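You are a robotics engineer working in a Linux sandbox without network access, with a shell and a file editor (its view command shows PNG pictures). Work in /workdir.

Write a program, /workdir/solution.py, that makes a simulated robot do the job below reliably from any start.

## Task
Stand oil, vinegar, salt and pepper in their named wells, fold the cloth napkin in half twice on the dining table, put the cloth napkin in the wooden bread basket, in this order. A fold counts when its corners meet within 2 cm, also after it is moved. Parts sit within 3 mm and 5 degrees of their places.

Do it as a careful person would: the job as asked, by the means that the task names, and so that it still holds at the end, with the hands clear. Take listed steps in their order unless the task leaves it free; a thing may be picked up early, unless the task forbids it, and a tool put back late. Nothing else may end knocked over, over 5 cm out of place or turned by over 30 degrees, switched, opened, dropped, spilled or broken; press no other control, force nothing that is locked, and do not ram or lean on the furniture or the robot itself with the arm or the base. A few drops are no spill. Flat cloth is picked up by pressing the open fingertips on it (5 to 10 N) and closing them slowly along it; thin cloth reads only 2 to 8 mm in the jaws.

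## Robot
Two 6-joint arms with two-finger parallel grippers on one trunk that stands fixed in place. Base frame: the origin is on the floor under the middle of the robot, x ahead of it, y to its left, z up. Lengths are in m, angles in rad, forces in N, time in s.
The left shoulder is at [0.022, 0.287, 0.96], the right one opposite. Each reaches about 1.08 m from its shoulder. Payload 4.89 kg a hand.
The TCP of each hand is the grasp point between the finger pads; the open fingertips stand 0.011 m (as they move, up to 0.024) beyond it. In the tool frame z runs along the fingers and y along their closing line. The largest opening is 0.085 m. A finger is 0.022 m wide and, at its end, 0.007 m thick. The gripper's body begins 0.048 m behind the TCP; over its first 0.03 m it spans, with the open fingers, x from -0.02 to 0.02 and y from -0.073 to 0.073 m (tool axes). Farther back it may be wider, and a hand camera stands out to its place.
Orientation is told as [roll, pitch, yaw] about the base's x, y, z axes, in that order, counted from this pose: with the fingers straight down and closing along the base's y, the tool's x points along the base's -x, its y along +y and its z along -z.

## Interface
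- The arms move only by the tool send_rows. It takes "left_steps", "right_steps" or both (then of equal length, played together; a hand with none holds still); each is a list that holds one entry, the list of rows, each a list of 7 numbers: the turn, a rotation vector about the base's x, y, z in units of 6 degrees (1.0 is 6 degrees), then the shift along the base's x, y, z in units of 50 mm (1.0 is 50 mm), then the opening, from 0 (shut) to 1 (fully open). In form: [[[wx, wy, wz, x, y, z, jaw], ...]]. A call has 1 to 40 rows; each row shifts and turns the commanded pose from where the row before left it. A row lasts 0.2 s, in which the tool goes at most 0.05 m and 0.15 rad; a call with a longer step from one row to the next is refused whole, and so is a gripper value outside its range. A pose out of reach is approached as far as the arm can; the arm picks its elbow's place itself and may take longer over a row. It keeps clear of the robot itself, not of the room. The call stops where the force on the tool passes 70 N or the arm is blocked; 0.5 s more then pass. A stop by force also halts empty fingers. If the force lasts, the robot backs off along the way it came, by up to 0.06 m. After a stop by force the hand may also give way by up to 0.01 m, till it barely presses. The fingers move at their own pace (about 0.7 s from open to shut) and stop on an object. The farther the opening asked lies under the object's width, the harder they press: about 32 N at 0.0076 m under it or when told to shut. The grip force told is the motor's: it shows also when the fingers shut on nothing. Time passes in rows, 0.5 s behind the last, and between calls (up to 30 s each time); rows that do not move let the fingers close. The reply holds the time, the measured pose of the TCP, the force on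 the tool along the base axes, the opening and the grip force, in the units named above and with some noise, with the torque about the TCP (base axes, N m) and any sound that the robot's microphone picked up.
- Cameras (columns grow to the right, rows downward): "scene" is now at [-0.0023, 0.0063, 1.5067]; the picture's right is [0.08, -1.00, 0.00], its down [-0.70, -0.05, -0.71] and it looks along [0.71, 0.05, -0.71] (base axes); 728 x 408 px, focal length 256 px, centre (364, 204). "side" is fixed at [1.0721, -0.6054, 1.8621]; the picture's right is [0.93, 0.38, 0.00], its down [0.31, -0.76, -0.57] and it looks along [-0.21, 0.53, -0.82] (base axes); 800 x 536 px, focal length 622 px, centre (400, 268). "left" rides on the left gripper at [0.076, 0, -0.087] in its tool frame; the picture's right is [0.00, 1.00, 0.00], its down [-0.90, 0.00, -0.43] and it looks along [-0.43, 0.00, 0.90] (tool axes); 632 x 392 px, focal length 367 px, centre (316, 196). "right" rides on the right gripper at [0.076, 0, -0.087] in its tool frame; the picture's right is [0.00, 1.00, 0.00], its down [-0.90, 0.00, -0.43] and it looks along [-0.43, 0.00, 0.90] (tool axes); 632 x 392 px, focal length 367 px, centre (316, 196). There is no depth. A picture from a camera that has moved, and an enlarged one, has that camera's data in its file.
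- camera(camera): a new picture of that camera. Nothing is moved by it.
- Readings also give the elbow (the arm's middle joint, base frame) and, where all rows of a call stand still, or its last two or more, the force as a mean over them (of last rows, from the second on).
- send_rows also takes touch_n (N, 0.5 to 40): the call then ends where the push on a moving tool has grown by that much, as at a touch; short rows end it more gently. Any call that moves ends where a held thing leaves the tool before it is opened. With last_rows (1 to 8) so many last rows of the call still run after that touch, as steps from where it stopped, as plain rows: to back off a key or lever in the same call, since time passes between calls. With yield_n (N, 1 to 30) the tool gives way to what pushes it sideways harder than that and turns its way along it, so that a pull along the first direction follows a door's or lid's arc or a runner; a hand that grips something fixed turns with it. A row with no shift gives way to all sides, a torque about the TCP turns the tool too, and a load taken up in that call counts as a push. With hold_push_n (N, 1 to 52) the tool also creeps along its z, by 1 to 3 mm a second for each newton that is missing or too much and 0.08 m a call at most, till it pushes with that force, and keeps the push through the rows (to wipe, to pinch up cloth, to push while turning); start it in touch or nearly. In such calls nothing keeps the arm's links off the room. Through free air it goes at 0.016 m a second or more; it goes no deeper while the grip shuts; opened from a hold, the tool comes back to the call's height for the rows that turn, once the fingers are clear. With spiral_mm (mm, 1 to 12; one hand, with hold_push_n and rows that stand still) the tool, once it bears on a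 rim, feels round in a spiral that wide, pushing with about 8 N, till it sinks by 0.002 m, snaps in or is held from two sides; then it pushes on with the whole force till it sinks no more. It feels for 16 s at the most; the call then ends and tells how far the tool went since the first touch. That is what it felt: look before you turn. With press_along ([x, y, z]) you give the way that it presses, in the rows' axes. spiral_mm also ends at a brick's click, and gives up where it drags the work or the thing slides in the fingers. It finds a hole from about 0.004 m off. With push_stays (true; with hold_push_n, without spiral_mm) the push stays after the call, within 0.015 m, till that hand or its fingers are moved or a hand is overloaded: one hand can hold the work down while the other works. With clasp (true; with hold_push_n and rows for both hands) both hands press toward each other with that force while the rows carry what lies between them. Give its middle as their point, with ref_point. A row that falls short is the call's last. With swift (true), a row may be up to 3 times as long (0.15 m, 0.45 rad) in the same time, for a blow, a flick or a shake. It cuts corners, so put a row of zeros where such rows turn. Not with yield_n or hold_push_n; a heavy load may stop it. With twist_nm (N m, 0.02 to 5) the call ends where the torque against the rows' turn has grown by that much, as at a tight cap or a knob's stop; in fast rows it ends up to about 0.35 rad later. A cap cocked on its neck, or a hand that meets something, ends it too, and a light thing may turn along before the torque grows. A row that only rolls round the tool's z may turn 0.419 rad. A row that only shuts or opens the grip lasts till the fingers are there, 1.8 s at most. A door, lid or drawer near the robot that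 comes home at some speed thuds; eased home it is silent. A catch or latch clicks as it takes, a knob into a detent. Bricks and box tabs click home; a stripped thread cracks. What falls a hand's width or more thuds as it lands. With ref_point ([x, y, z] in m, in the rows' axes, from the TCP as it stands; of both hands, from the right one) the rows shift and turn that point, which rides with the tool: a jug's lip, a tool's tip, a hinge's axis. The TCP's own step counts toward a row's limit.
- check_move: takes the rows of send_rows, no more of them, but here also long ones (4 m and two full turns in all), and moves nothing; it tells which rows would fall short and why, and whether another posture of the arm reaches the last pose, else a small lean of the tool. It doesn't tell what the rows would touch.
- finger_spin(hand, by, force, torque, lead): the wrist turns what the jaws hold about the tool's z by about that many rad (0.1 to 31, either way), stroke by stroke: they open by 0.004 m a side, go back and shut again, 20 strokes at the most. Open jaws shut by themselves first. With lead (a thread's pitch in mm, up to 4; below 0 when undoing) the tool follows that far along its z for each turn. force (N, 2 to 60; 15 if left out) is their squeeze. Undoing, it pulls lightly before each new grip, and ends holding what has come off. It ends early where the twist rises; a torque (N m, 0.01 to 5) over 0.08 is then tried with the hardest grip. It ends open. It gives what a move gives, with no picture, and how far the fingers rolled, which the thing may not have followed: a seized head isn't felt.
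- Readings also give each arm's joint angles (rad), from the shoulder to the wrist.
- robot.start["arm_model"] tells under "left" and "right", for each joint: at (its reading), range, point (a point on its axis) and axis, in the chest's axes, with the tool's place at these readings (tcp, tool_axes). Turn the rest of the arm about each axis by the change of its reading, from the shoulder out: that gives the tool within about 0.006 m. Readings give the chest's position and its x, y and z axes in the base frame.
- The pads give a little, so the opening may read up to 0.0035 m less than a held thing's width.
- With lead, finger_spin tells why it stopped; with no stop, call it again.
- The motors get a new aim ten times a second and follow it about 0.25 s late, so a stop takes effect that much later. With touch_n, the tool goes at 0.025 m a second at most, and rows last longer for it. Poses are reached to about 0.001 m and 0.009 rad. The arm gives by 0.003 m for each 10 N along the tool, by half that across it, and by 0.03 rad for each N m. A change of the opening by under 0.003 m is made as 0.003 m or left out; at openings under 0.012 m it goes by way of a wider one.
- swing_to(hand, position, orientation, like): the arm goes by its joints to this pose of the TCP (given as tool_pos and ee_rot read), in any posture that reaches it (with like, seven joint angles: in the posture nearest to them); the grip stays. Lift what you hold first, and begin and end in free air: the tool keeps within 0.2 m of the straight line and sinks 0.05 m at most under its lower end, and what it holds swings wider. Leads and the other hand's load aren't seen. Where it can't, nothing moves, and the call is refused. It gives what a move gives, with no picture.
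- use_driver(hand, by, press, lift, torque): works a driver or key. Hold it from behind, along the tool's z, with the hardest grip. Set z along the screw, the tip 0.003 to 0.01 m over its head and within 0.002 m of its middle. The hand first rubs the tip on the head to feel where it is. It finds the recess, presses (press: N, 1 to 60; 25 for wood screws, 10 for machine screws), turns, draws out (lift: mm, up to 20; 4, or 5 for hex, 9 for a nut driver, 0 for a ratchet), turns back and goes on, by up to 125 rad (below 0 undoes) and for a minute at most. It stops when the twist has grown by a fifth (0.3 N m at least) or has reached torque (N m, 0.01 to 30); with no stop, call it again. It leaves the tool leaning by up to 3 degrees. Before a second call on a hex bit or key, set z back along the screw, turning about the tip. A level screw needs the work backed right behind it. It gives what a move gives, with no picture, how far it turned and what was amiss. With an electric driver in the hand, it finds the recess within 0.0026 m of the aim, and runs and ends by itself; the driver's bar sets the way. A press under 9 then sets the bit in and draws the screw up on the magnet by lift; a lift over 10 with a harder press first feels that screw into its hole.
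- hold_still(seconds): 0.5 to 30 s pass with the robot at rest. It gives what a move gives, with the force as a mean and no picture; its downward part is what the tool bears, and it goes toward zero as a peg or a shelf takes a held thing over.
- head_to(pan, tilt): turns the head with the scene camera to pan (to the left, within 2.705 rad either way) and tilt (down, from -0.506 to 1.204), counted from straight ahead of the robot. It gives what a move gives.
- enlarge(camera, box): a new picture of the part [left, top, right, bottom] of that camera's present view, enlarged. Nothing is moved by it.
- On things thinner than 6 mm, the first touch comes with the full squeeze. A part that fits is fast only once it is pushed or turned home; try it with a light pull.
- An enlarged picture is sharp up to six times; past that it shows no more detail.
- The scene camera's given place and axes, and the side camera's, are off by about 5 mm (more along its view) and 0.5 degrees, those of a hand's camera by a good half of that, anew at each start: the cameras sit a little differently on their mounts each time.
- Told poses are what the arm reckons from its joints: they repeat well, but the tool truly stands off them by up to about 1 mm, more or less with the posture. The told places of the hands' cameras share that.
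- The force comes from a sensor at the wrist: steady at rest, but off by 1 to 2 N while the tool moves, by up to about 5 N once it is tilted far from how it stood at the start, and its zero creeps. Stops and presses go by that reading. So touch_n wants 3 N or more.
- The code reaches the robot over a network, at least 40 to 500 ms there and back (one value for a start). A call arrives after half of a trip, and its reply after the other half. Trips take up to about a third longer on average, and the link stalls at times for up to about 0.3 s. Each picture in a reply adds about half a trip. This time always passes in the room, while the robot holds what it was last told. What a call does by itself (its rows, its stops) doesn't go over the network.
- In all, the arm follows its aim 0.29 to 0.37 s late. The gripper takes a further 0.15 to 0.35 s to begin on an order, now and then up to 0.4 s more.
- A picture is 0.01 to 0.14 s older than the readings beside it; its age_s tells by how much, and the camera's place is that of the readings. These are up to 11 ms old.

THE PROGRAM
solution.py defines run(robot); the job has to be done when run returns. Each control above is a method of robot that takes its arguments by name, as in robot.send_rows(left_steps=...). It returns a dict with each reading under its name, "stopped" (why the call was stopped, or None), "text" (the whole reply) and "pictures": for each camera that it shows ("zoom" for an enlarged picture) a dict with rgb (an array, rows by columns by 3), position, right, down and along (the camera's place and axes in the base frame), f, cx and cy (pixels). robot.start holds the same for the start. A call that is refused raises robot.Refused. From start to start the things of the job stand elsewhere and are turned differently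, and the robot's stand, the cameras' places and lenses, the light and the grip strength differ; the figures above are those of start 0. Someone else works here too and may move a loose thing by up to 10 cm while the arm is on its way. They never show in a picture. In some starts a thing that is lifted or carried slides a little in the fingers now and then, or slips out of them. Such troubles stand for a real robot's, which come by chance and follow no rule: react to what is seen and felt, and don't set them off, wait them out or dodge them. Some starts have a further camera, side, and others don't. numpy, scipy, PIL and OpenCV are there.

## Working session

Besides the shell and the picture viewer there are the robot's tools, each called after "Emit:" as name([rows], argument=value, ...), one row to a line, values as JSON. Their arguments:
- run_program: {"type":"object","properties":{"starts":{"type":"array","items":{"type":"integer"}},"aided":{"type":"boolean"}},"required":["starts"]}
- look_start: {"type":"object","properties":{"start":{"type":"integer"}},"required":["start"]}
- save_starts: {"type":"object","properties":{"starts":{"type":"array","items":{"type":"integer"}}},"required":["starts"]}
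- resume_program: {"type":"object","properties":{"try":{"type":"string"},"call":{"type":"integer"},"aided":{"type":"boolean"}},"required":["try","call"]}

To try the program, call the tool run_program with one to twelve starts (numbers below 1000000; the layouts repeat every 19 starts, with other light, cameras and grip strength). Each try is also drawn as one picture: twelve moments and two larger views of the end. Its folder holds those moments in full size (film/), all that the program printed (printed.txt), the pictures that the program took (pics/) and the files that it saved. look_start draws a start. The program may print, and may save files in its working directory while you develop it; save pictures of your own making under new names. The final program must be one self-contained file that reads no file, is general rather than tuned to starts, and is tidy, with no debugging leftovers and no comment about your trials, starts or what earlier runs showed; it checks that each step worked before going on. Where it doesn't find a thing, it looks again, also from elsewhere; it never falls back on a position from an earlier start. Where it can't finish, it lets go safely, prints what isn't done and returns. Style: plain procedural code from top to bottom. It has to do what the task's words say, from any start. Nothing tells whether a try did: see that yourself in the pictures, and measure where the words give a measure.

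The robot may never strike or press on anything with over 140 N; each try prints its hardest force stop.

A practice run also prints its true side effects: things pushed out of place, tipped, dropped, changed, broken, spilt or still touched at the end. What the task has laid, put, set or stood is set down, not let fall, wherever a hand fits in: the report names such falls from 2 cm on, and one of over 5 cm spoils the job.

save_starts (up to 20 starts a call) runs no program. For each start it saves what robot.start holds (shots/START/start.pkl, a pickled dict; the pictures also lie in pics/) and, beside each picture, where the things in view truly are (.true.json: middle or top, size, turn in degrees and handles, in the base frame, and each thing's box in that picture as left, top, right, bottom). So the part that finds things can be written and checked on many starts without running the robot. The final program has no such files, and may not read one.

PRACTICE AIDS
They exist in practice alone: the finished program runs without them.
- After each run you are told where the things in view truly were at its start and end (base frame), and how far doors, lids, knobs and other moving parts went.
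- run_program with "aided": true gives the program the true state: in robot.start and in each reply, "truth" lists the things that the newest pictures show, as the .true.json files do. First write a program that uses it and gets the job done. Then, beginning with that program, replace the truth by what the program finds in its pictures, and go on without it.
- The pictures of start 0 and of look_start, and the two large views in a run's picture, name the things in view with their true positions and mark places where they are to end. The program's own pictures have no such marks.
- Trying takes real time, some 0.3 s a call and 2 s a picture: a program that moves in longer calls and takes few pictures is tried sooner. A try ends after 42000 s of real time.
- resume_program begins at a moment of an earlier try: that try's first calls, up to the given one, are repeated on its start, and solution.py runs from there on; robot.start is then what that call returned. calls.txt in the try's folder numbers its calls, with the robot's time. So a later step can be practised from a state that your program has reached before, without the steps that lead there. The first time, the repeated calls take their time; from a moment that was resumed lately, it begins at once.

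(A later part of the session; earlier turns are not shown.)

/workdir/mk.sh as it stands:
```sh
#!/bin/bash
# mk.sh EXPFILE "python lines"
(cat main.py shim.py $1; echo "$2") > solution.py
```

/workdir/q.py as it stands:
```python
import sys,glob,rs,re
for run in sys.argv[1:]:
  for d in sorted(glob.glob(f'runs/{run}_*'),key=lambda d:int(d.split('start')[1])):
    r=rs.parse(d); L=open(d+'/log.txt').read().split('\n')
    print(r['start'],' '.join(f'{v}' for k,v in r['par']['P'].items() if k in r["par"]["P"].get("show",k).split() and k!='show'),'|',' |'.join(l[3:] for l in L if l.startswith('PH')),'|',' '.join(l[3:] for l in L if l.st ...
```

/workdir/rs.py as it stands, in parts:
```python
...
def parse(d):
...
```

View /workdir/my/a.png

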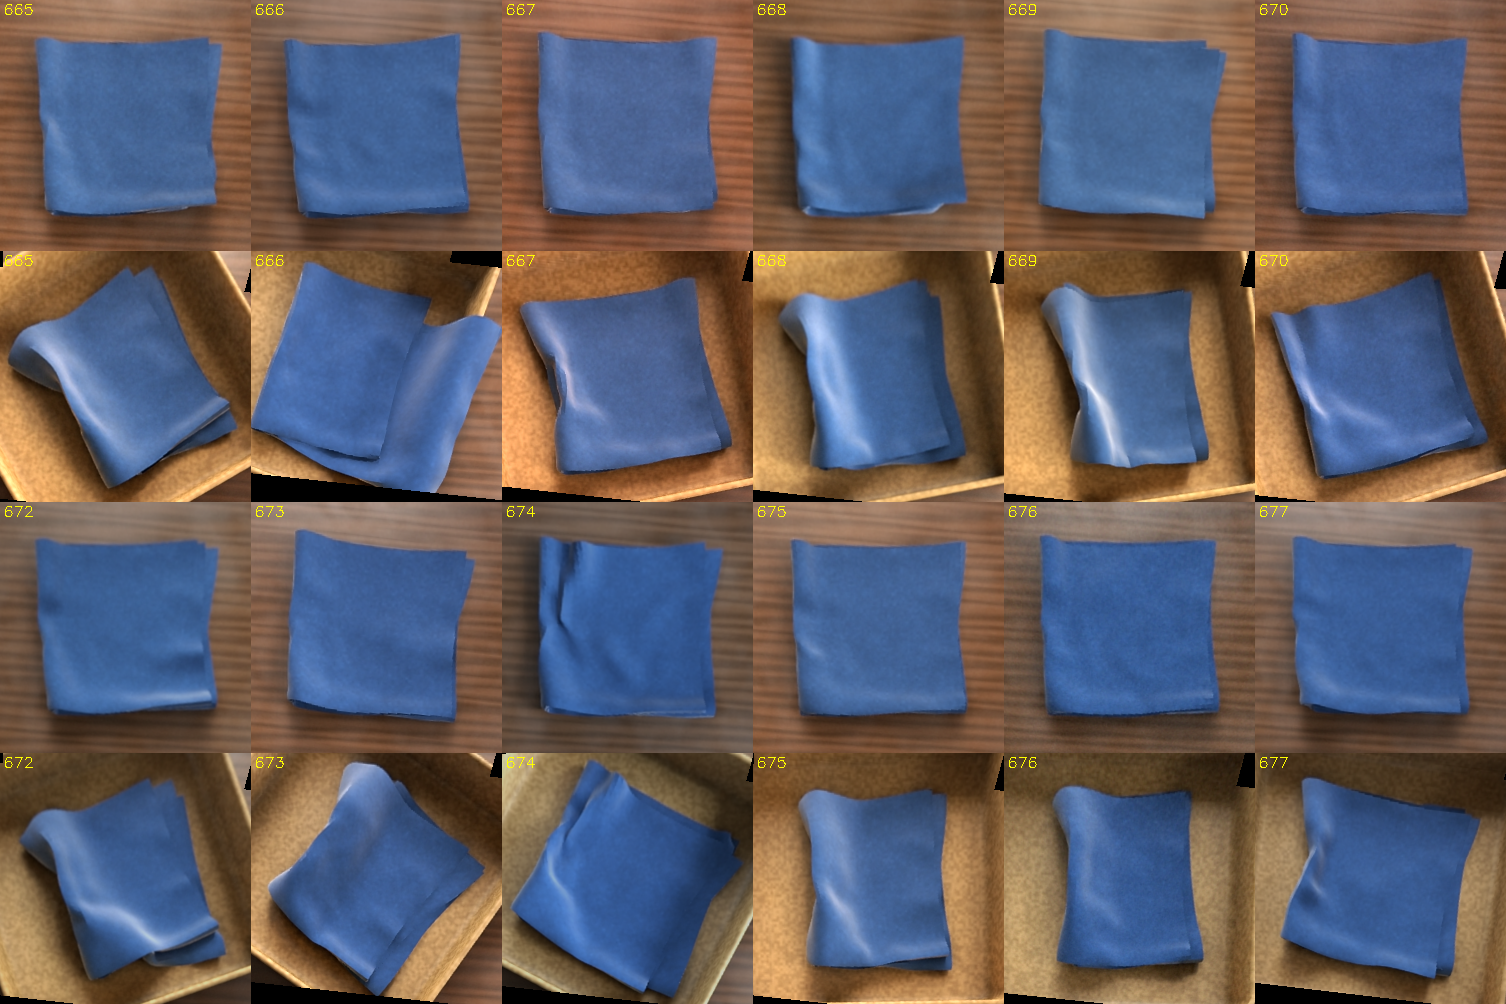

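```bash
cd /workdir && ./mk.sh expq.py 'def _par(n):
    k=_k(n); cw,ct=[(.038,.12),(.030,.15),(.024,.2)][k%3]
    return dict(du=0,up=0,cw=cw,inset=-.004,ct=ct,csw=.012,rows=4,w=.058,skew=.036,shift=-.0025,drag=.06,peek=1,show="cw ct")'
python3 -c "import ast;ast.parse(open('solution.py').read())"
```

```text
(no output)
```

Emit:
run_program(starts=[678,679,680,682,683,684,685,686,687,688,689,691], aided=true)

```text
start 678: the program ran to its end; ended at 91 s after 40 calls; force stops 0; side effects: none; picture: runs/031_start678/film.png
truly, at the start (base frame, m): oil cruet middle [0.925, -0.285, 0.816], turned 0.0 degrees; vinegar cruet middle [0.85, -0.195, 0.816], turned 0.0 degrees; salt cellar middle [0.925, -0.195, 0.803], turned 0.0 degrees; pepper pot middle [0.85, -0.285, 0.803], turned 0.0 degrees; cloth napkin middle [0.821, 0.051, 0.751], its own corners [[0.686, -0.125, 0.751], [0.985, -0.085, 0.751], [0.952, 0.217, 0.751], [0.651, 0.177, 0.751]], 100% lying open; dining table top [1.0, 0.05, 0.75], turned 0.0 degrees; wooden bread basket top [0.745, 0.385, 0.754], turned -87.0 degrees; cruet stand middle [0.72, -0.24, 0.779], turned -90.0 degrees; cruet board middle [0.8, -0.24, 0.758], turned -90.0 degrees
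truly, at the end (base frame, m): oil cruet middle [0.925, -0.285, 0.816], turned 0.0 degrees; vinegar cruet middle [0.85, -0.195, 0.816], turned 0.0 degrees; salt cellar middle [0.925, -0.195, 0.803], turned 0.0 degrees; pepper pot middle [0.85, -0.285, 0.803], turned 0.0 degrees; cloth napkin middle [0.737, 0.381, 0.757], its own corners [[0.818, 0.304, 0.755], [0.821, 0.317, 0.759], [0.808, 0.307, 0.755], [0.805, 0.307, 0.756]], 27% lying open; dining table top [1.0, 0.05, 0.75], turned 0.0 degrees; wooden bread basket top [0.745, 0.385, 0.754], turned -87.0 degrees; wooden bread basket middle [0.745, 0.385, 0.77], turned -87.0 degrees; cruet stand middle [0.72, -0.24, 0.779], turned -90.0 degrees; cruet board middle [0.8, -0.24, 0.758], turned -90.0 degrees; blue gym shorts middle [0.82, 0.748, 0.785], its own corners (two of the hem, then the upper outer ends) [[0.851, 0.791, 0.755], [0.753, 0.771, 0.755], [0.754, 0.809, 0.774], [0.83, 0.858, 0.756]], the middle of its top edge [0.734, 0.746, 0.807], 21% lying open; shallow washing basket middle [0.81, 0.74, 0.772], turned 0.0 degrees
truly, parts that move: green mailer right front ear turns from 90 (shut) to 0 (open) degrees: -0 at the start, -0 to -0 on the way, -0 at the end; green mailer front wall turns from 90 (shut) to 0 (open) degrees: 0 at the start, 0 to 0 on the way, 0 at the end; green mailer left front ear turns from 90 (shut) to 0 (open) degrees: -0 at the start, -0 to -0 on the way, -0 at the end; green mailer left inner wall turns from 90 (shut) to 0 (open) degrees: 0 at the start, 0 to 0 on the way, 0 at the end

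start 679: the program ran to its end; ended at 79 s after 38 calls; force stops 0; side effects: none; picture: runs/031_start679/film.png
truly, at the start (base frame, m): oil cruet middle [0.925, -0.285, 0.816], turned 0.0 degrees; vinegar cruet middle [0.85, -0.195, 0.816], turned 0.0 degrees; salt cellar middle [0.925, -0.195, 0.803], turned 0.0 degrees; pepper pot middle [0.85, -0.285, 0.803], turned 0.0 degrees; cloth napkin middle [0.821, 0.051, 0.751], its own corners [[0.686, -0.125, 0.751], [0.985, -0.085, 0.751], [0.952, 0.217, 0.751], [0.651, 0.177, 0.751]], 100% lying open; dining table top [1.0, 0.05, 0.75], turned 0.0 degrees; wooden bread basket top [0.768, 0.347, 0.754], turned -93.0 degrees; cruet stand middle [0.72, -0.24, 0.779], turned -90.0 degrees; cruet board middle [0.8, -0.24, 0.758], turned -90.0 degrees
truly, at the end (base frame, m): oil cruet middle [0.925, -0.285, 0.816], turned 0.0 degrees; vinegar cruet middle [0.85, -0.195, 0.816], turned 0.0 degrees; salt cellar middle [0.925, -0.195, 0.803], turned 0.0 degrees; pepper pot middle [0.85, -0.285, 0.803], turned 0.0 degrees; cloth napkin middle [0.765, 0.338, 0.757], its own corners [[0.844, 0.262, 0.755], [0.841, 0.269, 0.759], [0.832, 0.257, 0.755], [0.832, 0.262, 0.756]], 26% lying open; dining table top [1.0, 0.05, 0.75], turned 0.0 degrees; wooden bread basket top [0.768, 0.347, 0.754], turned -93.0 degrees; wooden bread basket middle [0.768, 0.347, 0.77], turned -93.0 degrees; cruet stand middle [0.72, -0.24, 0.779], turned -90.0 degrees; cruet board middle [0.8, -0.24, 0.758], turned -90.0 degrees; blue gym shorts middle [0.82, 0.748, 0.785], its own corners (two of the hem, then the upper outer ends) [[0.851, 0.791, 0.755], [0.753, 0.771, 0.755], [0.754, 0.809, 0.774], [0.83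, 0.858, 0.756]], the middle of its top edge [0.734, 0.746, 0.807], 21% lying open; shallow washing basket middle [0.81, 0.74, 0.772], turned 0.0 degrees
truly, parts that move: green mailer right front ear turns from 90 (shut) to 0 (open) degrees: -0 at the start, -0 to -0 on the way, -0 at the end; green mailer front wall turns from 90 (shut) to 0 (open) degrees: 0 at the start, 0 to 0 on the way, 0 at the end; green mailer left front ear turns from 90 (shut) to 0 (open) degrees: -0 at the start, -0 to -0 on the way, -0 at the end

start 680: the program ran to its end; ended at 89 s after 39 calls; force stops 0; side effects: none; picture: runs/031_start680/film.png
truly, at the start (base frame, m): oil cruet middle [0.925, -0.285, 0.816], turned 0.0 degrees; vinegar cruet middle [0.85, -0.195, 0.816], turned 0.0 degrees; salt cellar middle [0.925, -0.195, 0.803], turned 0.0 degrees; pepper pot middle [0.85, -0.285, 0.803], turned 0.0 degrees; cloth napkin middle [0.821, 0.051, 0.751], its own corners [[0.686, -0.125, 0.751], [0.985, -0.085, 0.751], [0.952, 0.217, 0.751], [0.651, 0.177, 0.751]], 100% lying open; dining table top [1.0, 0.05, 0.75], turned 0.0 degrees; wooden bread basket top [0.797, 0.402, 0.754], turned -113.0 degrees; cruet stand middle [0.72, -0.24, 0.779], turned -90.0 degrees; cruet board middle [0.8, -0.24, 0.758], turned -90.0 degrees
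truly, at the end (base frame, m): oil cruet middle [0.925, -0.285, 0.816], turned 0.0 degrees; vinegar cruet middle [0.85, -0.195, 0.816], turned 0.0 degrees; salt cellar middle [0.925, -0.195, 0.803], turned 0.0 degrees; pepper pot middle [0.85, -0.285, 0.803], turned 0.0 degrees; cloth napkin middle [0.79, 0.395, 0.757], its own corners [[0.818, 0.288, 0.755], [0.819, 0.299, 0.759], [0.84, 0.301, 0.755], [0.829, 0.3, 0.755]], 28% lying open; dining table top [1.0, 0.05, 0.75], turned 0.0 degrees; wooden bread basket top [0.797, 0.402, 0.754], turned -113.0 degrees; wooden bread basket middle [0.797, 0.402, 0.77], turned -113.0 degrees; cruet stand middle [0.72, -0.24, 0.779], turned -90.0 degrees; cruet board middle [0.8, -0.24, 0.758], turned -90.0 degrees; blue gym shorts middle [0.82, 0.748, 0.785], its own corners (two of the hem, then the upper outer ends) [[0.851, 0.791, 0.755], [0.753, 0.771, 0.755], [0.754, 0.809, 0.774], [0.83, 0.858, 0.756]], the middle of its top edge [0.734, 0.746, 0.807], 21% lying open; shallow washing basket middle [0.81, 0.74, 0.772], turned 0.0 degrees
truly, parts that move: green mailer right front ear turns from 90 (shut) to 0 (open) degrees: -0 at the start, -0 to -0 on the way, -0 at the end; green mailer front wall turns from 90 (shut) to 0 (open) degrees: 0 at the start, 0 to 0 on the way, 0 at the end; green mailer left front ear turns from 90 (shut) to 0 (open) degrees: -0 at the start, -0 to -0 on the way, -0 at the end; green mailer left inner wall turns from 90 (shut) to 0 (open) degrees: 0 at the start, 0 to 0 on the way, 0 at the end

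start 682: the program ran to its end; ended at 80 s after 38 calls; force stops 0; side effects: none; picture: runs/031_start682/film.png
truly, at the start (base frame, m): oil cruet middle [0.925, -0.285, 0.816], turned 0.0 degrees; vinegar cruet middle [0.85, -0.195, 0.816], turned 0.0 degrees; salt cellar middle [0.925, -0.195, 0.803], turned 0.0 degrees; pepper pot middle [0.85, -0.285, 0.803], turned 0.0 degrees; cloth napkin middle [0.821, 0.051, 0.751], its own corners [[0.686, -0.125, 0.751], [0.985, -0.085, 0.751], [0.952, 0.217, 0.751], [0.651, 0.177, 0.751]], 100% lying open; dining table top [1.0, 0.05, 0.75], turned 0.0 degrees; wooden bread basket top [0.799, 0.374, 0.754], turned -114.0 degrees; cruet stand middle [0.72, -0.24, 0.779], turned -90.0 degrees; cruet board middle [0.8, -0.24, 0.758], turned -90.0 degrees
truly, at the end (base frame, m): oil cruet middle [0.925, -0.285, 0.816], turned 0.0 degrees; vinegar cruet middle [0.85, -0.195, 0.816], turned 0.0 degrees; salt cellar middle [0.925, -0.195, 0.803], turned 0.0 degrees; pepper pot middle [0.85, -0.285, 0.803], turned 0.0 degrees; cloth napkin middle [0.796, 0.361, 0.758], its own corners [[0.838, 0.261, 0.756], [0.838, 0.268, 0.76], [0.833, 0.261, 0.755], [0.834, 0.267, 0.756]], 26% lying open; dining table top [1.0, 0.05, 0.75], turned 0.0 degrees; wooden bread basket top [0.799, 0.374, 0.754], turned -114.0 degrees; wooden bread basket middle [0.799, 0.374, 0.77], turned -114.0 degrees; cruet stand middle [0.72, -0.24, 0.779], turned -90.0 degrees; cruet board middle [0.8, -0.24, 0.758], turned -90.0 degrees; blue gym shorts middle [0.82, 0.748, 0.785], its own corners (two of the hem, then the upper outer ends) [[0.851, 0.791, 0.755], [0.753, 0.771, 0.755], [0.754, 0.809, 0.774], [0.83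, 0.858, 0.756]], the middle of its top edge [0.734, 0.746, 0.807], 21% lying open; shallow washing basket middle [0.81, 0.74, 0.772], turned 0.0 degrees
truly, parts that move: green mailer right front ear turns from 90 (shut) to 0 (open) degrees: -0 at the start, -0 to -0 on the way, -0 at the end; green mailer front wall turns from 90 (shut) to 0 (open) degrees: 0 at the start, 0 to 0 on the way, 0 at the end; green mailer left front ear turns from 90 (shut) to 0 (open) degrees: -0 at the start, -0 to -0 on the way, -0 at the end; green mailer left inner wall turns from 90 (shut) to 0 (open) degrees: 0 at the start, 0 to 0 on the way, 0 at the end

start 683: the program ran to its end; ended at 82 s after 39 calls; force stops 0; side effects: none; picture: runs/031_start683/film.png
truly, at the start (base frame, m): oil cruet middle [0.925, -0.285, 0.816], turned 0.0 degrees; vinegar cruet middle [0.85, -0.195, 0.816], turned 0.0 degrees; salt cellar middle [0.925, -0.195, 0.803], turned 0.0 degrees; pepper pot middle [0.85, -0.285, 0.803], turned 0.0 degrees; cloth napkin middle [0.821, 0.051, 0.751], its own corners [[0.686, -0.125, 0.751], [0.985, -0.085, 0.751], [0.952, 0.217, 0.751], [0.651, 0.177, 0.751]], 100% lying open; dining table top [1.0, 0.05, 0.75], turned 0.0 degrees; wooden bread basket top [0.755, 0.343, 0.754], turned -97.0 degrees; cruet stand middle [0.72, -0.24, 0.779], turned -90.0 degrees; wooden bread basket middle [0.755, 0.343, 0.77], turned -97.0 degrees
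truly, at the end (base frame, m): oil cruet middle [0.925, -0.285, 0.816], turned 0.0 degrees; vinegar cruet middle [0.85, -0.195, 0.816], turned 0.0 degrees; salt cellar middle [0.925, -0.195, 0.803], turned 0.0 degrees; pepper pot middle [0.85, -0.285, 0.803], turned 0.0 degrees; cloth napkin middle [0.757, 0.331, 0.757], its own corners [[0.813, 0.234, 0.755], [0.817, 0.249, 0.76], [0.83, 0.254, 0.755], [0.822, 0.252, 0.755]], 27% lying open; dining table top [1.0, 0.05, 0.75], turned 0.0 degrees; wooden bread basket top [0.755, 0.343, 0.754], turned -97.0 degrees; wooden bread basket middle [0.755, 0.343, 0.77], turned -97.0 degrees; cruet stand middle [0.72, -0.24, 0.779], turned -90.0 degrees; cruet board middle [0.8, -0.24, 0.758], turned -90.0 degrees; blue gym shorts middle [0.82, 0.748, 0.785], its own corners (two of the hem, then the upper outer ends) [[0.851, 0.791, 0.755], [0.753, 0.771, 0.755], [0.754, 0.809, 0.774], [0.83, 0.858, 0.756]], the middle of its top edge [0.734, 0.746, 0.807], 21% lying open; shallow washing basket middle [0.81, 0.74, 0.772], turned 0.0 degrees
truly, parts that move: green mailer right front ear turns from 90 (shut) to 0 (open) degrees: -0 at the start, -0 to -0 on the way, -0 at the end; green mailer front wall turns from 90 (shut) to 0 (open) degrees: 0 at the start, 0 to 0 on the way, 0 at the end; green mailer left front ear turns from 90 (shut) to 0 (open) degrees: -0 at the start, -0 to -0 on the way, -0 at the end; green mailer left inner wall turns from 90 (shut) to 0 (open) degrees: 0 at the start, 0 to 0 on the way, 0 at the end

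start 684: the program ran to its end; ended at 86 s after 39 calls; force stops 0; side effects: none; picture: runs/031_start684/film.png
truly, at the start (base frame, m): oil cruet middle [0.925, -0.285, 0.816], turned 0.0 degrees; vinegar cruet middle [0.85, -0.195, 0.816], turned 0.0 degrees; salt cellar middle [0.925, -0.195, 0.803], turned 0.0 degrees; pepper pot middle [0.85, -0.285, 0.803], turned 0.0 degrees; cloth napkin middle [0.821, 0.051, 0.751], its own corners [[0.686, -0.125, 0.751], [0.985, -0.085, 0.751], [0.952, 0.217, 0.751], [0.651, 0.177, 0.751]], 100% lying open; dining table top [1.0, 0.05, 0.75], turned 0.0 degrees; wooden bread basket top [0.824, 0.378, 0.754], turned -54.0 degrees; cruet stand middle [0.72, -0.24, 0.779], turned -90.0 degrees; wooden bread basket middle [0.824, 0.378, 0.77], turned -54.0 degrees; cruet board middle [0.8, -0.24, 0.758], turned -90.0 degrees
truly, at the end (base frame, m): oil cruet middle [0.925, -0.285, 0.816], turned 0.0 degrees; vinegar cruet middle [0.85, -0.195, 0.816], turned 0.0 degrees; salt cellar middle [0.925, -0.195, 0.803], turned 0.0 degrees; pepper pot middle [0.85, -0.285, 0.803], turned 0.0 degrees; cloth napkin middle [0.828, 0.374, 0.757], its own corners [[0.936, 0.354, 0.755], [0.927, 0.35, 0.76], [0.929, 0.35, 0.755], [0.926, 0.348, 0.755]], 27% lying open; dining table top [1.0, 0.05, 0.75], turned 0.0 degrees; wooden bread basket top [0.824, 0.378, 0.754], turned -54.0 degrees; wooden bread basket middle [0.824, 0.378, 0.77], turned -54.0 degrees; cruet stand middle [0.72, -0.24, 0.779], turned -90.0 degrees; cruet board middle [0.8, -0.24, 0.758], turned -90.0 degrees; blue gym shorts middle [0.82, 0.748, 0.785], its own corners (two of the hem, then the upper outer ends) [[0.851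, 0.791, 0.755], [0.753, 0.771, 0.755], [0.754, 0.809, 0.774], [0.83, 0.858, 0.756]], the middle of its top edge [0.734, 0.746, 0.807], 21% lying open; shallow washing basket middle [0.81, 0.74, 0.772], turned 0.0 degrees
truly, parts that move: green mailer right front ear turns from 90 (shut) to 0 (open) degrees: -0 at the start, -0 to -0 on the way, -0 at the end; green mailer front wall turns from 90 (shut) to 0 (open) degrees: 0 at the start, 0 to 0 on the way, 0 at the end; green mailer left front ear turns from 90 (shut) to 0 (open) degrees: -0 at the start, -0 to -0 on the way, -0 at the end

start 685: the program ran to its end; ended at 93 s after 40 calls; force stops 0; side effects: none; picture: runs/031_start685/film.png
truly, at the start (base frame, m): oil cruet middle [0.925, -0.285, 0.816], turned 0.0 degrees; vinegar cruet middle [0.85, -0.195, 0.816], turned 0.0 degrees; salt cellar middle [0.925, -0.195, 0.803], turned 0.0 degrees; pepper pot middle [0.85, -0.285, 0.803], turned 0.0 degrees; cloth napkin middle [0.821, 0.051, 0.751], its own corners [[0.686, -0.125, 0.751], [0.985, -0.085, 0.751], [0.952, 0.217, 0.751], [0.651, 0.177, 0.751]], 100% lying open; dining table top [1.0, 0.05, 0.75], turned 0.0 degrees; wooden bread basket top [0.828, 0.387, 0.754], turned -104.0 degrees; cruet stand middle [0.72, -0.24, 0.779], turned -90.0 degrees; cruet board middle [0.8, -0.24, 0.758], turned -90.0 degrees
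truly, at the end (base frame, m): oil cruet middle [0.925, -0.285, 0.816], turned 0.0 degrees; vinegar cruet middle [0.85, -0.195, 0.816], turned 0.0 degrees; salt cellar middle [0.925, -0.195, 0.803], turned 0.0 degrees; pepper pot middle [0.85, -0.285, 0.803], turned 0.0 degrees; cloth napkin middle [0.826, 0.385, 0.757], its own corners [[0.881, 0.289, 0.756], [0.884, 0.301, 0.76], [0.878, 0.295, 0.755], [0.874, 0.295, 0.755]], 26% lying open; dining table top [1.0, 0.05, 0.75], turned 0.0 degrees; wooden bread basket top [0.828, 0.387, 0.754], turned -104.0 degrees; wooden bread basket middle [0.828, 0.387, 0.77], turned -104.0 degrees; cruet stand middle [0.72, -0.24, 0.779], turned -90.0 degrees; cruet board middle [0.8, -0.24, 0.758], turned -90.0 degrees; blue gym shorts middle [0.82, 0.748, 0.785], its own corners (two of the hem, then the upper outer ends) [[0.851, 0.791, 0.755], [0.753, 0.771, 0.755], [0.754, 0.809, 0.774], [0.83, 0.858, 0.756]], the middle of its top edge [0.734, 0.746, 0.807], 21% lying open; shallow washing basket middle [0.81, 0.74, 0.772], turned 0.0 degrees
truly, parts that move: green mailer right front ear turns from 90 (shut) to 0 (open) degrees: -0 at the start, -0 to -0 on the way, -0 at the end; green mailer front wall turns from 90 (shut) to 0 (open) degrees: 0 at the start, 0 to 0 on the way, 0 at the end; green mailer left front ear turns from 90 (shut) to 0 (open) degrees: -0 at the start, -0 to -0 on the way, -0 at the end; green mailer left inner wall turns from 90 (shut) to 0 (open) degrees: 0 at the start, 0 to 0 on the way, 0 at the end

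start 686: the program ran to its end; ended at 82 s after 39 calls; force stops 0; side effects: none; picture: runs/031_start686/film.png
truly, at the start (base frame, m): oil cruet middle [0.925, -0.285, 0.816], turned 0.0 degrees; vinegar cruet middle [0.85, -0.195, 0.816], turned 0.0 degrees; salt cellar middle [0.925, -0.195, 0.803], turned 0.0 degrees; pepper pot middle [0.85, -0.285, 0.803], turned 0.0 degrees; cloth napkin middle [0.821, 0.051, 0.751], its own corners [[0.686, -0.125, 0.751], [0.985, -0.085, 0.751], [0.952, 0.217, 0.751], [0.651, 0.177, 0.751]], 100% lying open; dining table top [1.0, 0.05, 0.75], turned 0.0 degrees; wooden bread basket top [0.8, 0.367, 0.754], turned -72.0 degrees; cruet stand middle [0.72, -0.24, 0.779], turned -90.0 degrees
truly, at the end (base frame, m): oil cruet middle [0.925, -0.285, 0.816], turned 0.0 degrees; vinegar cruet middle [0.85, -0.195, 0.816], turned 0.0 degrees; salt cellar middle [0.925, -0.195, 0.803], turned 0.0 degrees; pepper pot middle [0.85, -0.285, 0.803], turned 0.0 degrees; cloth napkin middle [0.801, 0.364, 0.758], its own corners [[0.89, 0.306, 0.755], [0.89, 0.324, 0.76], [0.902, 0.327, 0.755], [0.898, 0.324, 0.755]], 27% lying open; dining table top [1.0, 0.05, 0.75], turned 0.0 degrees; wooden bread basket top [0.8, 0.367, 0.754], turned -72.0 degrees; wooden bread basket middle [0.8, 0.367, 0.77], turned -72.0 degrees; cruet stand middle [0.72, -0.24, 0.779], turned -90.0 degrees; cruet board middle [0.8, -0.24, 0.758], turned -90.0 degrees; blue gym shorts middle [0.82, 0.748, 0.785], its own corners (two of the hem, then the upper outer ends) [[0.851, 0.791, 0.755], [0.753, 0.771, 0.755], [0.754, 0.809, 0.774], [0.83, 0.858, 0.756]], the middle of its top edge [0.734, 0.746, 0.807], 21%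 lying open; shallow washing basket middle [0.81, 0.74, 0.772], turned 0.0 degrees
truly, parts that move: green mailer right front ear turns from 90 (shut) to 0 (open) degrees: -0 at the start, -0 to -0 on the way, -0 at the end; green mailer front wall turns from 90 (shut) to 0 (open) degrees: 0 at the start, 0 to 0 on the way, 0 at the end; green mailer left front ear turns from 90 (shut) to 0 (open) degrees: -0 at the start, -0 to -0 on the way, -0 at the end; green mailer left inner wall turns from 90 (shut) to 0 (open) degrees: 0 at the start, 0 to 0 on the way, 0 at the end

start 687: the program ran to its end; ended at 89 s after 39 calls; force stops 0; side effects: none; picture: runs/031_start687/film.png
truly, at the start (base frame, m): oil cruet middle [0.925, -0.285, 0.816], turned 0.0 degrees; vinegar cruet middle [0.85, -0.195, 0.816], turned 0.0 degrees; salt cellar middle [0.925, -0.195, 0.803], turned 0.0 degrees; pepper pot middle [0.85, -0.285, 0.803], turned 0.0 degrees; cloth napkin middle [0.821, 0.051, 0.751], its own corners [[0.686, -0.125, 0.751], [0.985, -0.085, 0.751], [0.952, 0.217, 0.751], [0.651, 0.177, 0.751]], 100% lying open; dining table top [1.0, 0.05, 0.75], turned 0.0 degrees; wooden bread basket top [0.808, 0.389, 0.754], turned -73.0 degrees; cruet stand middle [0.72, -0.24, 0.779], turned -90.0 degrees; cruet board middle [0.8, -0.24, 0.758], turned -90.0 degrees
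truly, at the end (base frame, m): oil cruet middle [0.925, -0.285, 0.816], turned 0.0 degrees; vinegar cruet middle [0.85, -0.195, 0.816], turned 0.0 degrees; salt cellar middle [0.925, -0.195, 0.803], turned 0.0 degrees; pepper pot middle [0.85, -0.285, 0.803], turned 0.0 degrees; cloth napkin middle [0.806, 0.344, 0.769], its own corners [[0.816, 0.21, 0.751], [0.918, 0.372, 0.755], [0.908, 0.324, 0.755], [0.772, 0.219, 0.761]], 35% lying open; dining table top [1.0, 0.05, 0.75], turned 0.0 degrees; wooden bread basket top [0.808, 0.389, 0.754], turned -73.0 degrees; wooden bread basket middle [0.808, 0.389, 0.77], turned -73.0 degrees; cruet stand middle [0.72, -0.24, 0.779], turned -90.0 degrees; cruet board middle [0.8, -0.24, 0.758], turned -90.0 degrees; blue gym shorts middle [0.82, 0.748, 0.785], its own corners (two of the hem, then the upper outer ends) [[0.851, 0.791, 0.755], [0.753, 0.771, 0.755], [0.754, 0.809, 0.774], [0.83, 0.858, 0.756]], the middle of its top edge [0.734, 0.746, 0.807], 21% lying open; shallow washing basket middle [0.81, 0.74, 0.772], turned 0.0 degrees
truly, parts that move: green mailer right front ear turns from 90 (shut) to 0 (open) degrees: -0 at the start, -0 to -0 on the way, -0 at the end; green mailer front wall turns from 90 (shut) to 0 (open) degrees: 0 at the start, 0 to 0 on the way, 0 at the end; green mailer left front ear turns from 90 (shut) to 0 (open) degrees: -0 at the start, -0 to -0 on the way, -0 at the end

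start 688: the program ran to its end; ended at 82 s after 39 calls; force stops 0; side effects: none; picture: runs/031_start688/film.png
truly, at the start (base frame, m): oil cruet middle [0.925, -0.285, 0.816], turned 0.0 degrees; vinegar cruet middle [0.85, -0.195, 0.816], turned 0.0 degrees; salt cellar middle [0.925, -0.195, 0.803], turned 0.0 degrees; pepper pot middle [0.85, -0.285, 0.803], turned 0.0 degrees; cloth napkin middle [0.821, 0.051, 0.751], its own corners [[0.686, -0.125, 0.751], [0.985, -0.085, 0.751], [0.952, 0.217, 0.751], [0.651, 0.177, 0.751]], 100% lying open; dining table top [1.0, 0.05, 0.75], turned 0.0 degrees; wooden bread basket top [0.771, 0.339, 0.754], turned -75.0 degrees; cruet stand middle [0.72, -0.24, 0.779], turned -90.0 degrees; cruet board middle [0.8, -0.24, 0.758], turned -90.0 degrees
truly, at the end (base frame, m): oil cruet middle [0.925, -0.285, 0.816], turned 0.0 degrees; vinegar cruet middle [0.85, -0.195, 0.816], turned 0.0 degrees; salt cellar middle [0.925, -0.195, 0.803], turned 0.0 degrees; pepper pot middle [0.85, -0.285, 0.803], turned 0.0 degrees; cloth napkin middle [0.769, 0.33, 0.758], its own corners [[0.868, 0.283, 0.756], [0.863, 0.289, 0.76], [0.862, 0.281, 0.755], [0.857, 0.275, 0.755]], 27% lying open; dining table top [1.0, 0.05, 0.75], turned 0.0 degrees; wooden bread basket top [0.771, 0.339, 0.754], turned -75.0 degrees; wooden bread basket middle [0.771, 0.339, 0.77], turned -75.0 degrees; cruet stand middle [0.72, -0.24, 0.779], turned -90.0 degrees; cruet board middle [0.8, -0.24, 0.758], turned -90.0 degrees; blue gym shorts middle [0.82, 0.748, 0.785], its own corners (two of the hem, then the upper outer ends) [[0.851, 0.791, 0.755], [0.753, 0.771, 0.755], [0.754, 0.809, 0.774], [0.83,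 0.858, 0.756]], the middle of its top edge [0.734, 0.746, 0.807], 21% lying open; shallow washing basket middle [0.81, 0.74, 0.772], turned 0.0 degrees
truly, parts that move: green mailer right front ear turns from 90 (shut) to 0 (open) degrees: -0 at the start, -0 to -0 on the way, -0 at the end; green mailer front wall turns from 90 (shut) to 0 (open) degrees: 0 at the start, 0 to 0 on the way, 0 at the end; green mailer left front ear turns from 90 (shut) to 0 (open) degrees: -0 at the start, -0 to -0 on the way, -0 at the end

start 689: the program ran to its end; ended at 92 s after 39 calls; force stops 0; side effects: none; picture: runs/031_start689/film.png
truly, at the start (base frame, m): oil cruet middle [0.925, -0.285, 0.816], turned 0.0 degrees; vinegar cruet middle [0.85, -0.195, 0.816], turned 0.0 degrees; salt cellar middle [0.925, -0.195, 0.803], turned 0.0 degrees; pepper pot middle [0.85, -0.285, 0.803], turned 0.0 degrees; cloth napkin middle [0.821, 0.051, 0.751], its own corners [[0.686, -0.125, 0.751], [0.985, -0.085, 0.751], [0.952, 0.217, 0.751], [0.651, 0.177, 0.751]], 100% lying open; dining table top [1.0, 0.05, 0.75], turned 0.0 degrees; wooden bread basket top [0.789, 0.403, 0.754], turned -66.0 degrees; cruet stand middle [0.72, -0.24, 0.779], turned -90.0 degrees; cruet board middle [0.8, -0.24, 0.758], turned -90.0 degrees
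truly, at the end (base frame, m): oil cruet middle [0.925, -0.285, 0.816], turned 0.0 degrees; vinegar cruet middle [0.85, -0.195, 0.816], turned 0.0 degrees; salt cellar middle [0.925, -0.195, 0.803], turned 0.0 degrees; pepper pot middle [0.85, -0.285, 0.803], turned 0.0 degrees; cloth napkin middle [0.791, 0.39, 0.757], its own corners [[0.894, 0.354, 0.756], [0.89, 0.366, 0.759], [0.887, 0.346, 0.755], [0.885, 0.351, 0.756]], 27% lying open; dining table top [1.0, 0.05, 0.75], turned 0.0 degrees; wooden bread basket top [0.789, 0.403, 0.754], turned -66.0 degrees; wooden bread basket middle [0.789, 0.403, 0.77], turned -66.0 degrees; cruet stand middle [0.72, -0.24, 0.779], turned -90.0 degrees; cruet board middle [0.8, -0.24, 0.758], turned -90.0 degrees; blue gym shorts middle [0.82, 0.748, 0.785], its own corners (two of the hem, then the upper outer ends) [[0.851, 0.791, 0.755], [0.753, 0.771, 0.755], [0.754, 0.809, 0.774], [0.83, 0.858, 0.756]], the middle of its top edge [0.734, 0.746, 0.807], 21% lying open; shallow washing basket middle [0.81, 0.74, 0.772], turned 0.0 degrees
truly, parts that move: green mailer right front ear turns from 90 (shut) to 0 (open) degrees: -0 at the start, -0 to -0 on the way, -0 at the end; green mailer front wall turns from 90 (shut) to 0 (open) degrees: 0 at the start, 0 to 0 on the way, 0 at the end; green mailer left front ear turns from 90 (shut) to 0 (open) degrees: -0 at the start, -0 to -0 on the way, -0 at the end

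start 691: the program ran to its end; ended at 80 s after 40 calls; force stops 0; side effects: none; picture: runs/031_start691/film.png
truly, at the start (base frame, m): oil cruet middle [0.925, -0.285, 0.816], turned 0.0 degrees; vinegar cruet middle [0.85, -0.195, 0.816], turned 0.0 degrees; salt cellar middle [0.925, -0.195, 0.803], turned 0.0 degrees; pepper pot middle [0.85, -0.285, 0.803], turned 0.0 degrees; cloth napkin middle [0.821, 0.051, 0.751], its own corners [[0.686, -0.125, 0.751], [0.985, -0.085, 0.751], [0.952, 0.217, 0.751], [0.651, 0.177, 0.751]], 100% lying open; dining table top [1.0, 0.05, 0.75], turned 0.0 degrees; wooden bread basket top [0.778, 0.388, 0.754], turned -64.0 degrees; cruet stand middle [0.72, -0.24, 0.779], turned -90.0 degrees; cruet board middle [0.8, -0.24, 0.758], turned -90.0 degrees
truly, at the end (base frame, m): oil cruet middle [0.925, -0.285, 0.816], turned 0.0 degrees; vinegar cruet middle [0.85, -0.195, 0.816], turned 0.0 degrees; salt cellar middle [0.925, -0.195, 0.803], turned 0.0 degrees; pepper pot middle [0.85, -0.285, 0.803], turned 0.0 degrees; cloth napkin middle [0.78, 0.388, 0.757], its own corners [[0.882, 0.352, 0.756], [0.876, 0.355, 0.76], [0.878, 0.349, 0.755], [0.876, 0.349, 0.756]], 27% lying open; dining table top [1.0, 0.05, 0.75], turned 0.0 degrees; wooden bread basket top [0.778, 0.388, 0.754], turned -64.0 degrees; wooden bread basket middle [0.778, 0.388, 0.77], turned -64.0 degrees; cruet stand middle [0.72, -0.24, 0.779], turned -90.0 degrees; cruet board middle [0.8, -0.24, 0.758], turned -90.0 degrees; blue gym shorts middle [0.82, 0.748, 0.785], its own corners (two of the hem, then the upper outer ends) [[0.851, 0.791, 0.755], [0.753, 0.771, 0.755], [0.754, 0.809, 0.774], [0.83,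 0.858, 0.756]], the middle of its top edge [0.734, 0.746, 0.807], 21% lying open; shallow washing basket middle [0.81, 0.74, 0.772], turned 0.0 degrees
truly, parts that move: green mailer right front ear turns from 90 (shut) to 0 (open) degrees: -0 at the start, -0 to -0 on the way, -0 at the end; green mailer front wall turns from 90 (shut) to 0 (open) degrees: 0 at the start, 0 to 0 on the way, 0 at the end; green mailer left front ear turns from 90 (shut) to 0 (open) degrees: -0 at the start, -0 to -0 on the way, -0 at the end
```

```bash
cd /workdir; python3 q.py 031
```

```text
678 0.038 0.12 | 2 -1,-12 -3,-1 3,3 ^23 M15 |h -4,9,-18 -21,21,-18 -19,21,-19 |3 -4,-13 -17,-9 -14,-9 ^23 M19 | 2.0! 2.0! 5.5>2.3 3.5>3.2 
679 0.03 0.15 | 2 1,-8 -4,-3 3,4 ^19 M12 |h 12,7,-7 2,34,-6 1,35,-11 |3 3,-7 -9,-7 -8,-12 ^23 M16 | 2.1! 1.6 2.3 2.3 
680 0.024 0.2 | 2 -4,-15 -3,-4 6,4 ^23 M21 |h 6,14,-12 4,25,2 5,42,6 |3 3,-11 9,5 19,10 ^24 M26 | 2.0! 2.0! 6.9>2.8! 2.4 
682 0.038 0.12 | 2 1,-8 0,3 8,8 ^19 M18 |h 6,11,-7 0,16,-4 -1,22,-12 |3 3,-6 -3,-3 -2,-8 ^26 M10 | 2.1! 2.1! 2.4 2.8! 
683 0.03 0.15 | 2 1,-7 3,6 10,7 ^17 M17 |h 4,11,-16 4,26,1 -2,43,2 |3 -2,-15 5,4 12,7 ^27 M26 | 1.8 1.8 5.3>2.4 2.4 
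684 0.024 0.2 | 2 1,-10 -2,3 4,9 ^20 M19 |h 3,15,-5 1,16,-3 -1,39,-5 |3 10,-2 -2,-1 2,-1 ^24 M12 | 2.2! 2.2! 5.0>2.5 2.5 
685 0.038 0.12 | 2 -1,-14 -6,-6 2,1 ^20 M15 |h 4,4,-13 2,13,-7 5,18,-7 |3 0,-12 -8,-8 -4,-7 ^25 M13 | 2.0 1.5 4.4>2.4 4.0>3.3 
686 0.03 0.15 | 2 -6,-16 -10,-7 -1,2 ^22 M19 |h -2,19,-19 0,38,-10 2,52,-9 |3 -6,-17 8,-2 12,-1 ^24 M24 | 1.9! 1.9! 6.1>2.9 3.2 
687 0.024 0.2 | 2 -3,-13 -7,-2 0,2 ^20 M15 |h -40,-36,-58 -57,-14,-59 7,54,-27 |3 -145,-125 -184,-104 -24,-43 ^50 M212 | 1.6 2.1! 6.0>2.3 1.6 
688 0.038 0.12 | 2 5,-4 -13,-6 -1,6 ^21 M17 |h 1,11,-11 -11,23,-16 -13,47,-13 |3 3,-7 -9,-12 -3,-7 ^23 M16 | 2.1! 1.6 2.8 4.4>2.8 
689 0.03 0.15 | 2 -4,-15 -3,-4 4,3 ^23 M19 |h 0,9,-13 -10,12,-13 -12,16,-18 |3 -1,-13 -11,-12 -11,-17 ^21 M21 | 1.9! 1.6 2.4 3.5>2.4 
691 0.024 0.2 | 2 6,-5 5,6 7,8 ^25 M13 |h 7,5,-6 4,21,-5 5,29,-6 |3 4,-5 -3,-5 -1,-6 ^30 M8 | 2.0! 2.0 2.4 6.0>3.2' 
```

```bash
cd /workdir; for r in 012 013 014 015 016 017 018 019; do echo "== $r $(grep -h -m1 'SECOND_SHIFT, SECOND_SKEW =' $(ls -d runs/${r}_* | head -1)/solution.py | cut -c1-50) $(grep -h -m1 PAR $(ls -d runs/${r}_* | head -1)/log.txt | cut -c1-100)"; python3 rs.py $r 2>/dev/null | grep '|2' | sed 's/^ *\([0-9]*\).*|1 \(.*\)|2 \([^|]*\)|.*/\1 1:\2 2:\3/' ; done
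```

```text
== 012  
1 1:1,-5 -1,-5 ^17  2:1,-9 -11,3 -6,5 ^23 M17 
3 1:2,-4 -2,-5 ^12  2:2,-6 -6,5 -2,6 ^21 M13 
16 1:1,-5 0,-4 ^13  2:0,-10 -10,3 -4,11 ^26 M22 
== 013  
== 014  
== 015  
== 016  
== 017  
== 018  PAR {'FIRST': {'opening': 0.034, 'tilt': 0.6, 'sweep': 0.035}, 'SECOND': {'opening': 0.065, 'tilt': 
177 1:-6,-7 -10,-2 ^11  2:-7,-7 -22,16 8,18 ^23 M30 
516 1:1,-5 0,-5 ^11  2:2,-8 -4,7 1,12 ^22 M20 
517 1:0,-6 -1,-6 ^13  2:1,-6 -6,15 8,18 ^25 M25 
518 1:2,-4 0,-4 ^14  2:2,-8 -5,6 0,9 ^20 M17 
522 1:2,-5 -1,-5 ^13  2:1,-9 -7,5 -2,22 ^23 M32 
528 1:-11,-12 1,-11 ^14  2:-5,-11 -2,9 2,9 ^20 M21 
545 1:1,-5 -2,-5 ^22  2:0,-11 -3,7 3,13 ^20 M24 
559 1:2,-3 -2,-5 ^14  2:3,-5 2,11 6,12 ^16 M18 
567 1:1,-5 0,-5 ^12  2:1,-9 -7,5 -4,7 ^24 M17 
578 1:2,-5 0,-5 ^13  2:2,-6 10,10 15,32 ^30 M40 
== 019  PAR {'CARRY': {'opening': 0.044, 'tilt': 0.25, 'sweep': 0.012, 'out': 0.004, 'lay': 'brush', 'mode':
600 1:2,-5 -2,-5 ^13  2:2,-7 -14,6 -4,6 ^18 M21 
601 1:3,-4 -2,-4 ^15  2:8,-2 -8,0 2,7 ^24 M16 
602 1:2,-4 0,-4 ^17  2:3,-6 2,7 2,44 ^21 M50 
603 1:3,-4 -1,-5 ^12  2:1,-6 -1,6 4,20 ^22 M26 
604 1:2,-4 -2,-5 ^11  2:1,-12 -14,16 2,24 ^32 M36 
605 1:2,-5 -1,-5 ^13  2:6,-4 2,11 7,20 ^21 M24 
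606 1:1,-5 0,-5 ^13  2:1,-10 1,3 11,10 ^22 M22 
607 1:3,-4 0,-4 ^14  2:3,-5 1,6 5,9 ^20 M14 
608 1:3,-4 -1,-5 ^13  2:1,-8 -6,-8 3,-2 ^21 M11 
609 1:2,-4 -1,-4 ^16  2:5,-4 -9,-1 -1,3 ^26 M14 
610 1:2,-4 -2,-4 ^23  2:4,-4 0,7 6,8 ^19 M13 
611 1:3,-4 -1,-4 ^14  2:3,-6 4,7 8,8 ^20 M15 ls: cannot access 'runs/014_*': No such file or directory
grep: /solution.py: No such file or directory
ls: cannot access 'runs/014_*': No such file or directory
grep: /log.txt: No such file or directory
ls: cannot access 'runs/015_*': No such file or directory
grep: /solution.py: No such file or directory
ls: cannot access 'runs/015_*': No such file or directory
grep: /log.txt: No such file or directory
ls: cannot access 'runs/016_*': No such file or directory
grep: /solution.py: No such file or directory
ls: cannot access 'runs/016_*': No such file or directory
grep: /log.txt: No such file or directory
ls: cannot access 'runs/017_*': No such file or directory
grep: /solution.py: No such file or directory
ls: cannot access 'runs/017_*': No such file or directory
grep: /log.txt: No such file or directory
```

```bash
cd /workdir && ./mk.sh expq.py 'def _par(n):
    k=_k(n); cw,ct=[(.038,.12),(.046,.12)][k%2]
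    return dict(du=0,up=0,cw=cw,inset=-.004,ct=ct,csw=.012 if cw<.04 else .018,rows=4,w=.065,skew=.028,shift=[-.001,.001][k//2%2],drag=.06,peek=1,show="shift cw")'
python3 -c "import ast;ast.parse(open('solution.py').read())"
```

```text
(no output)
```

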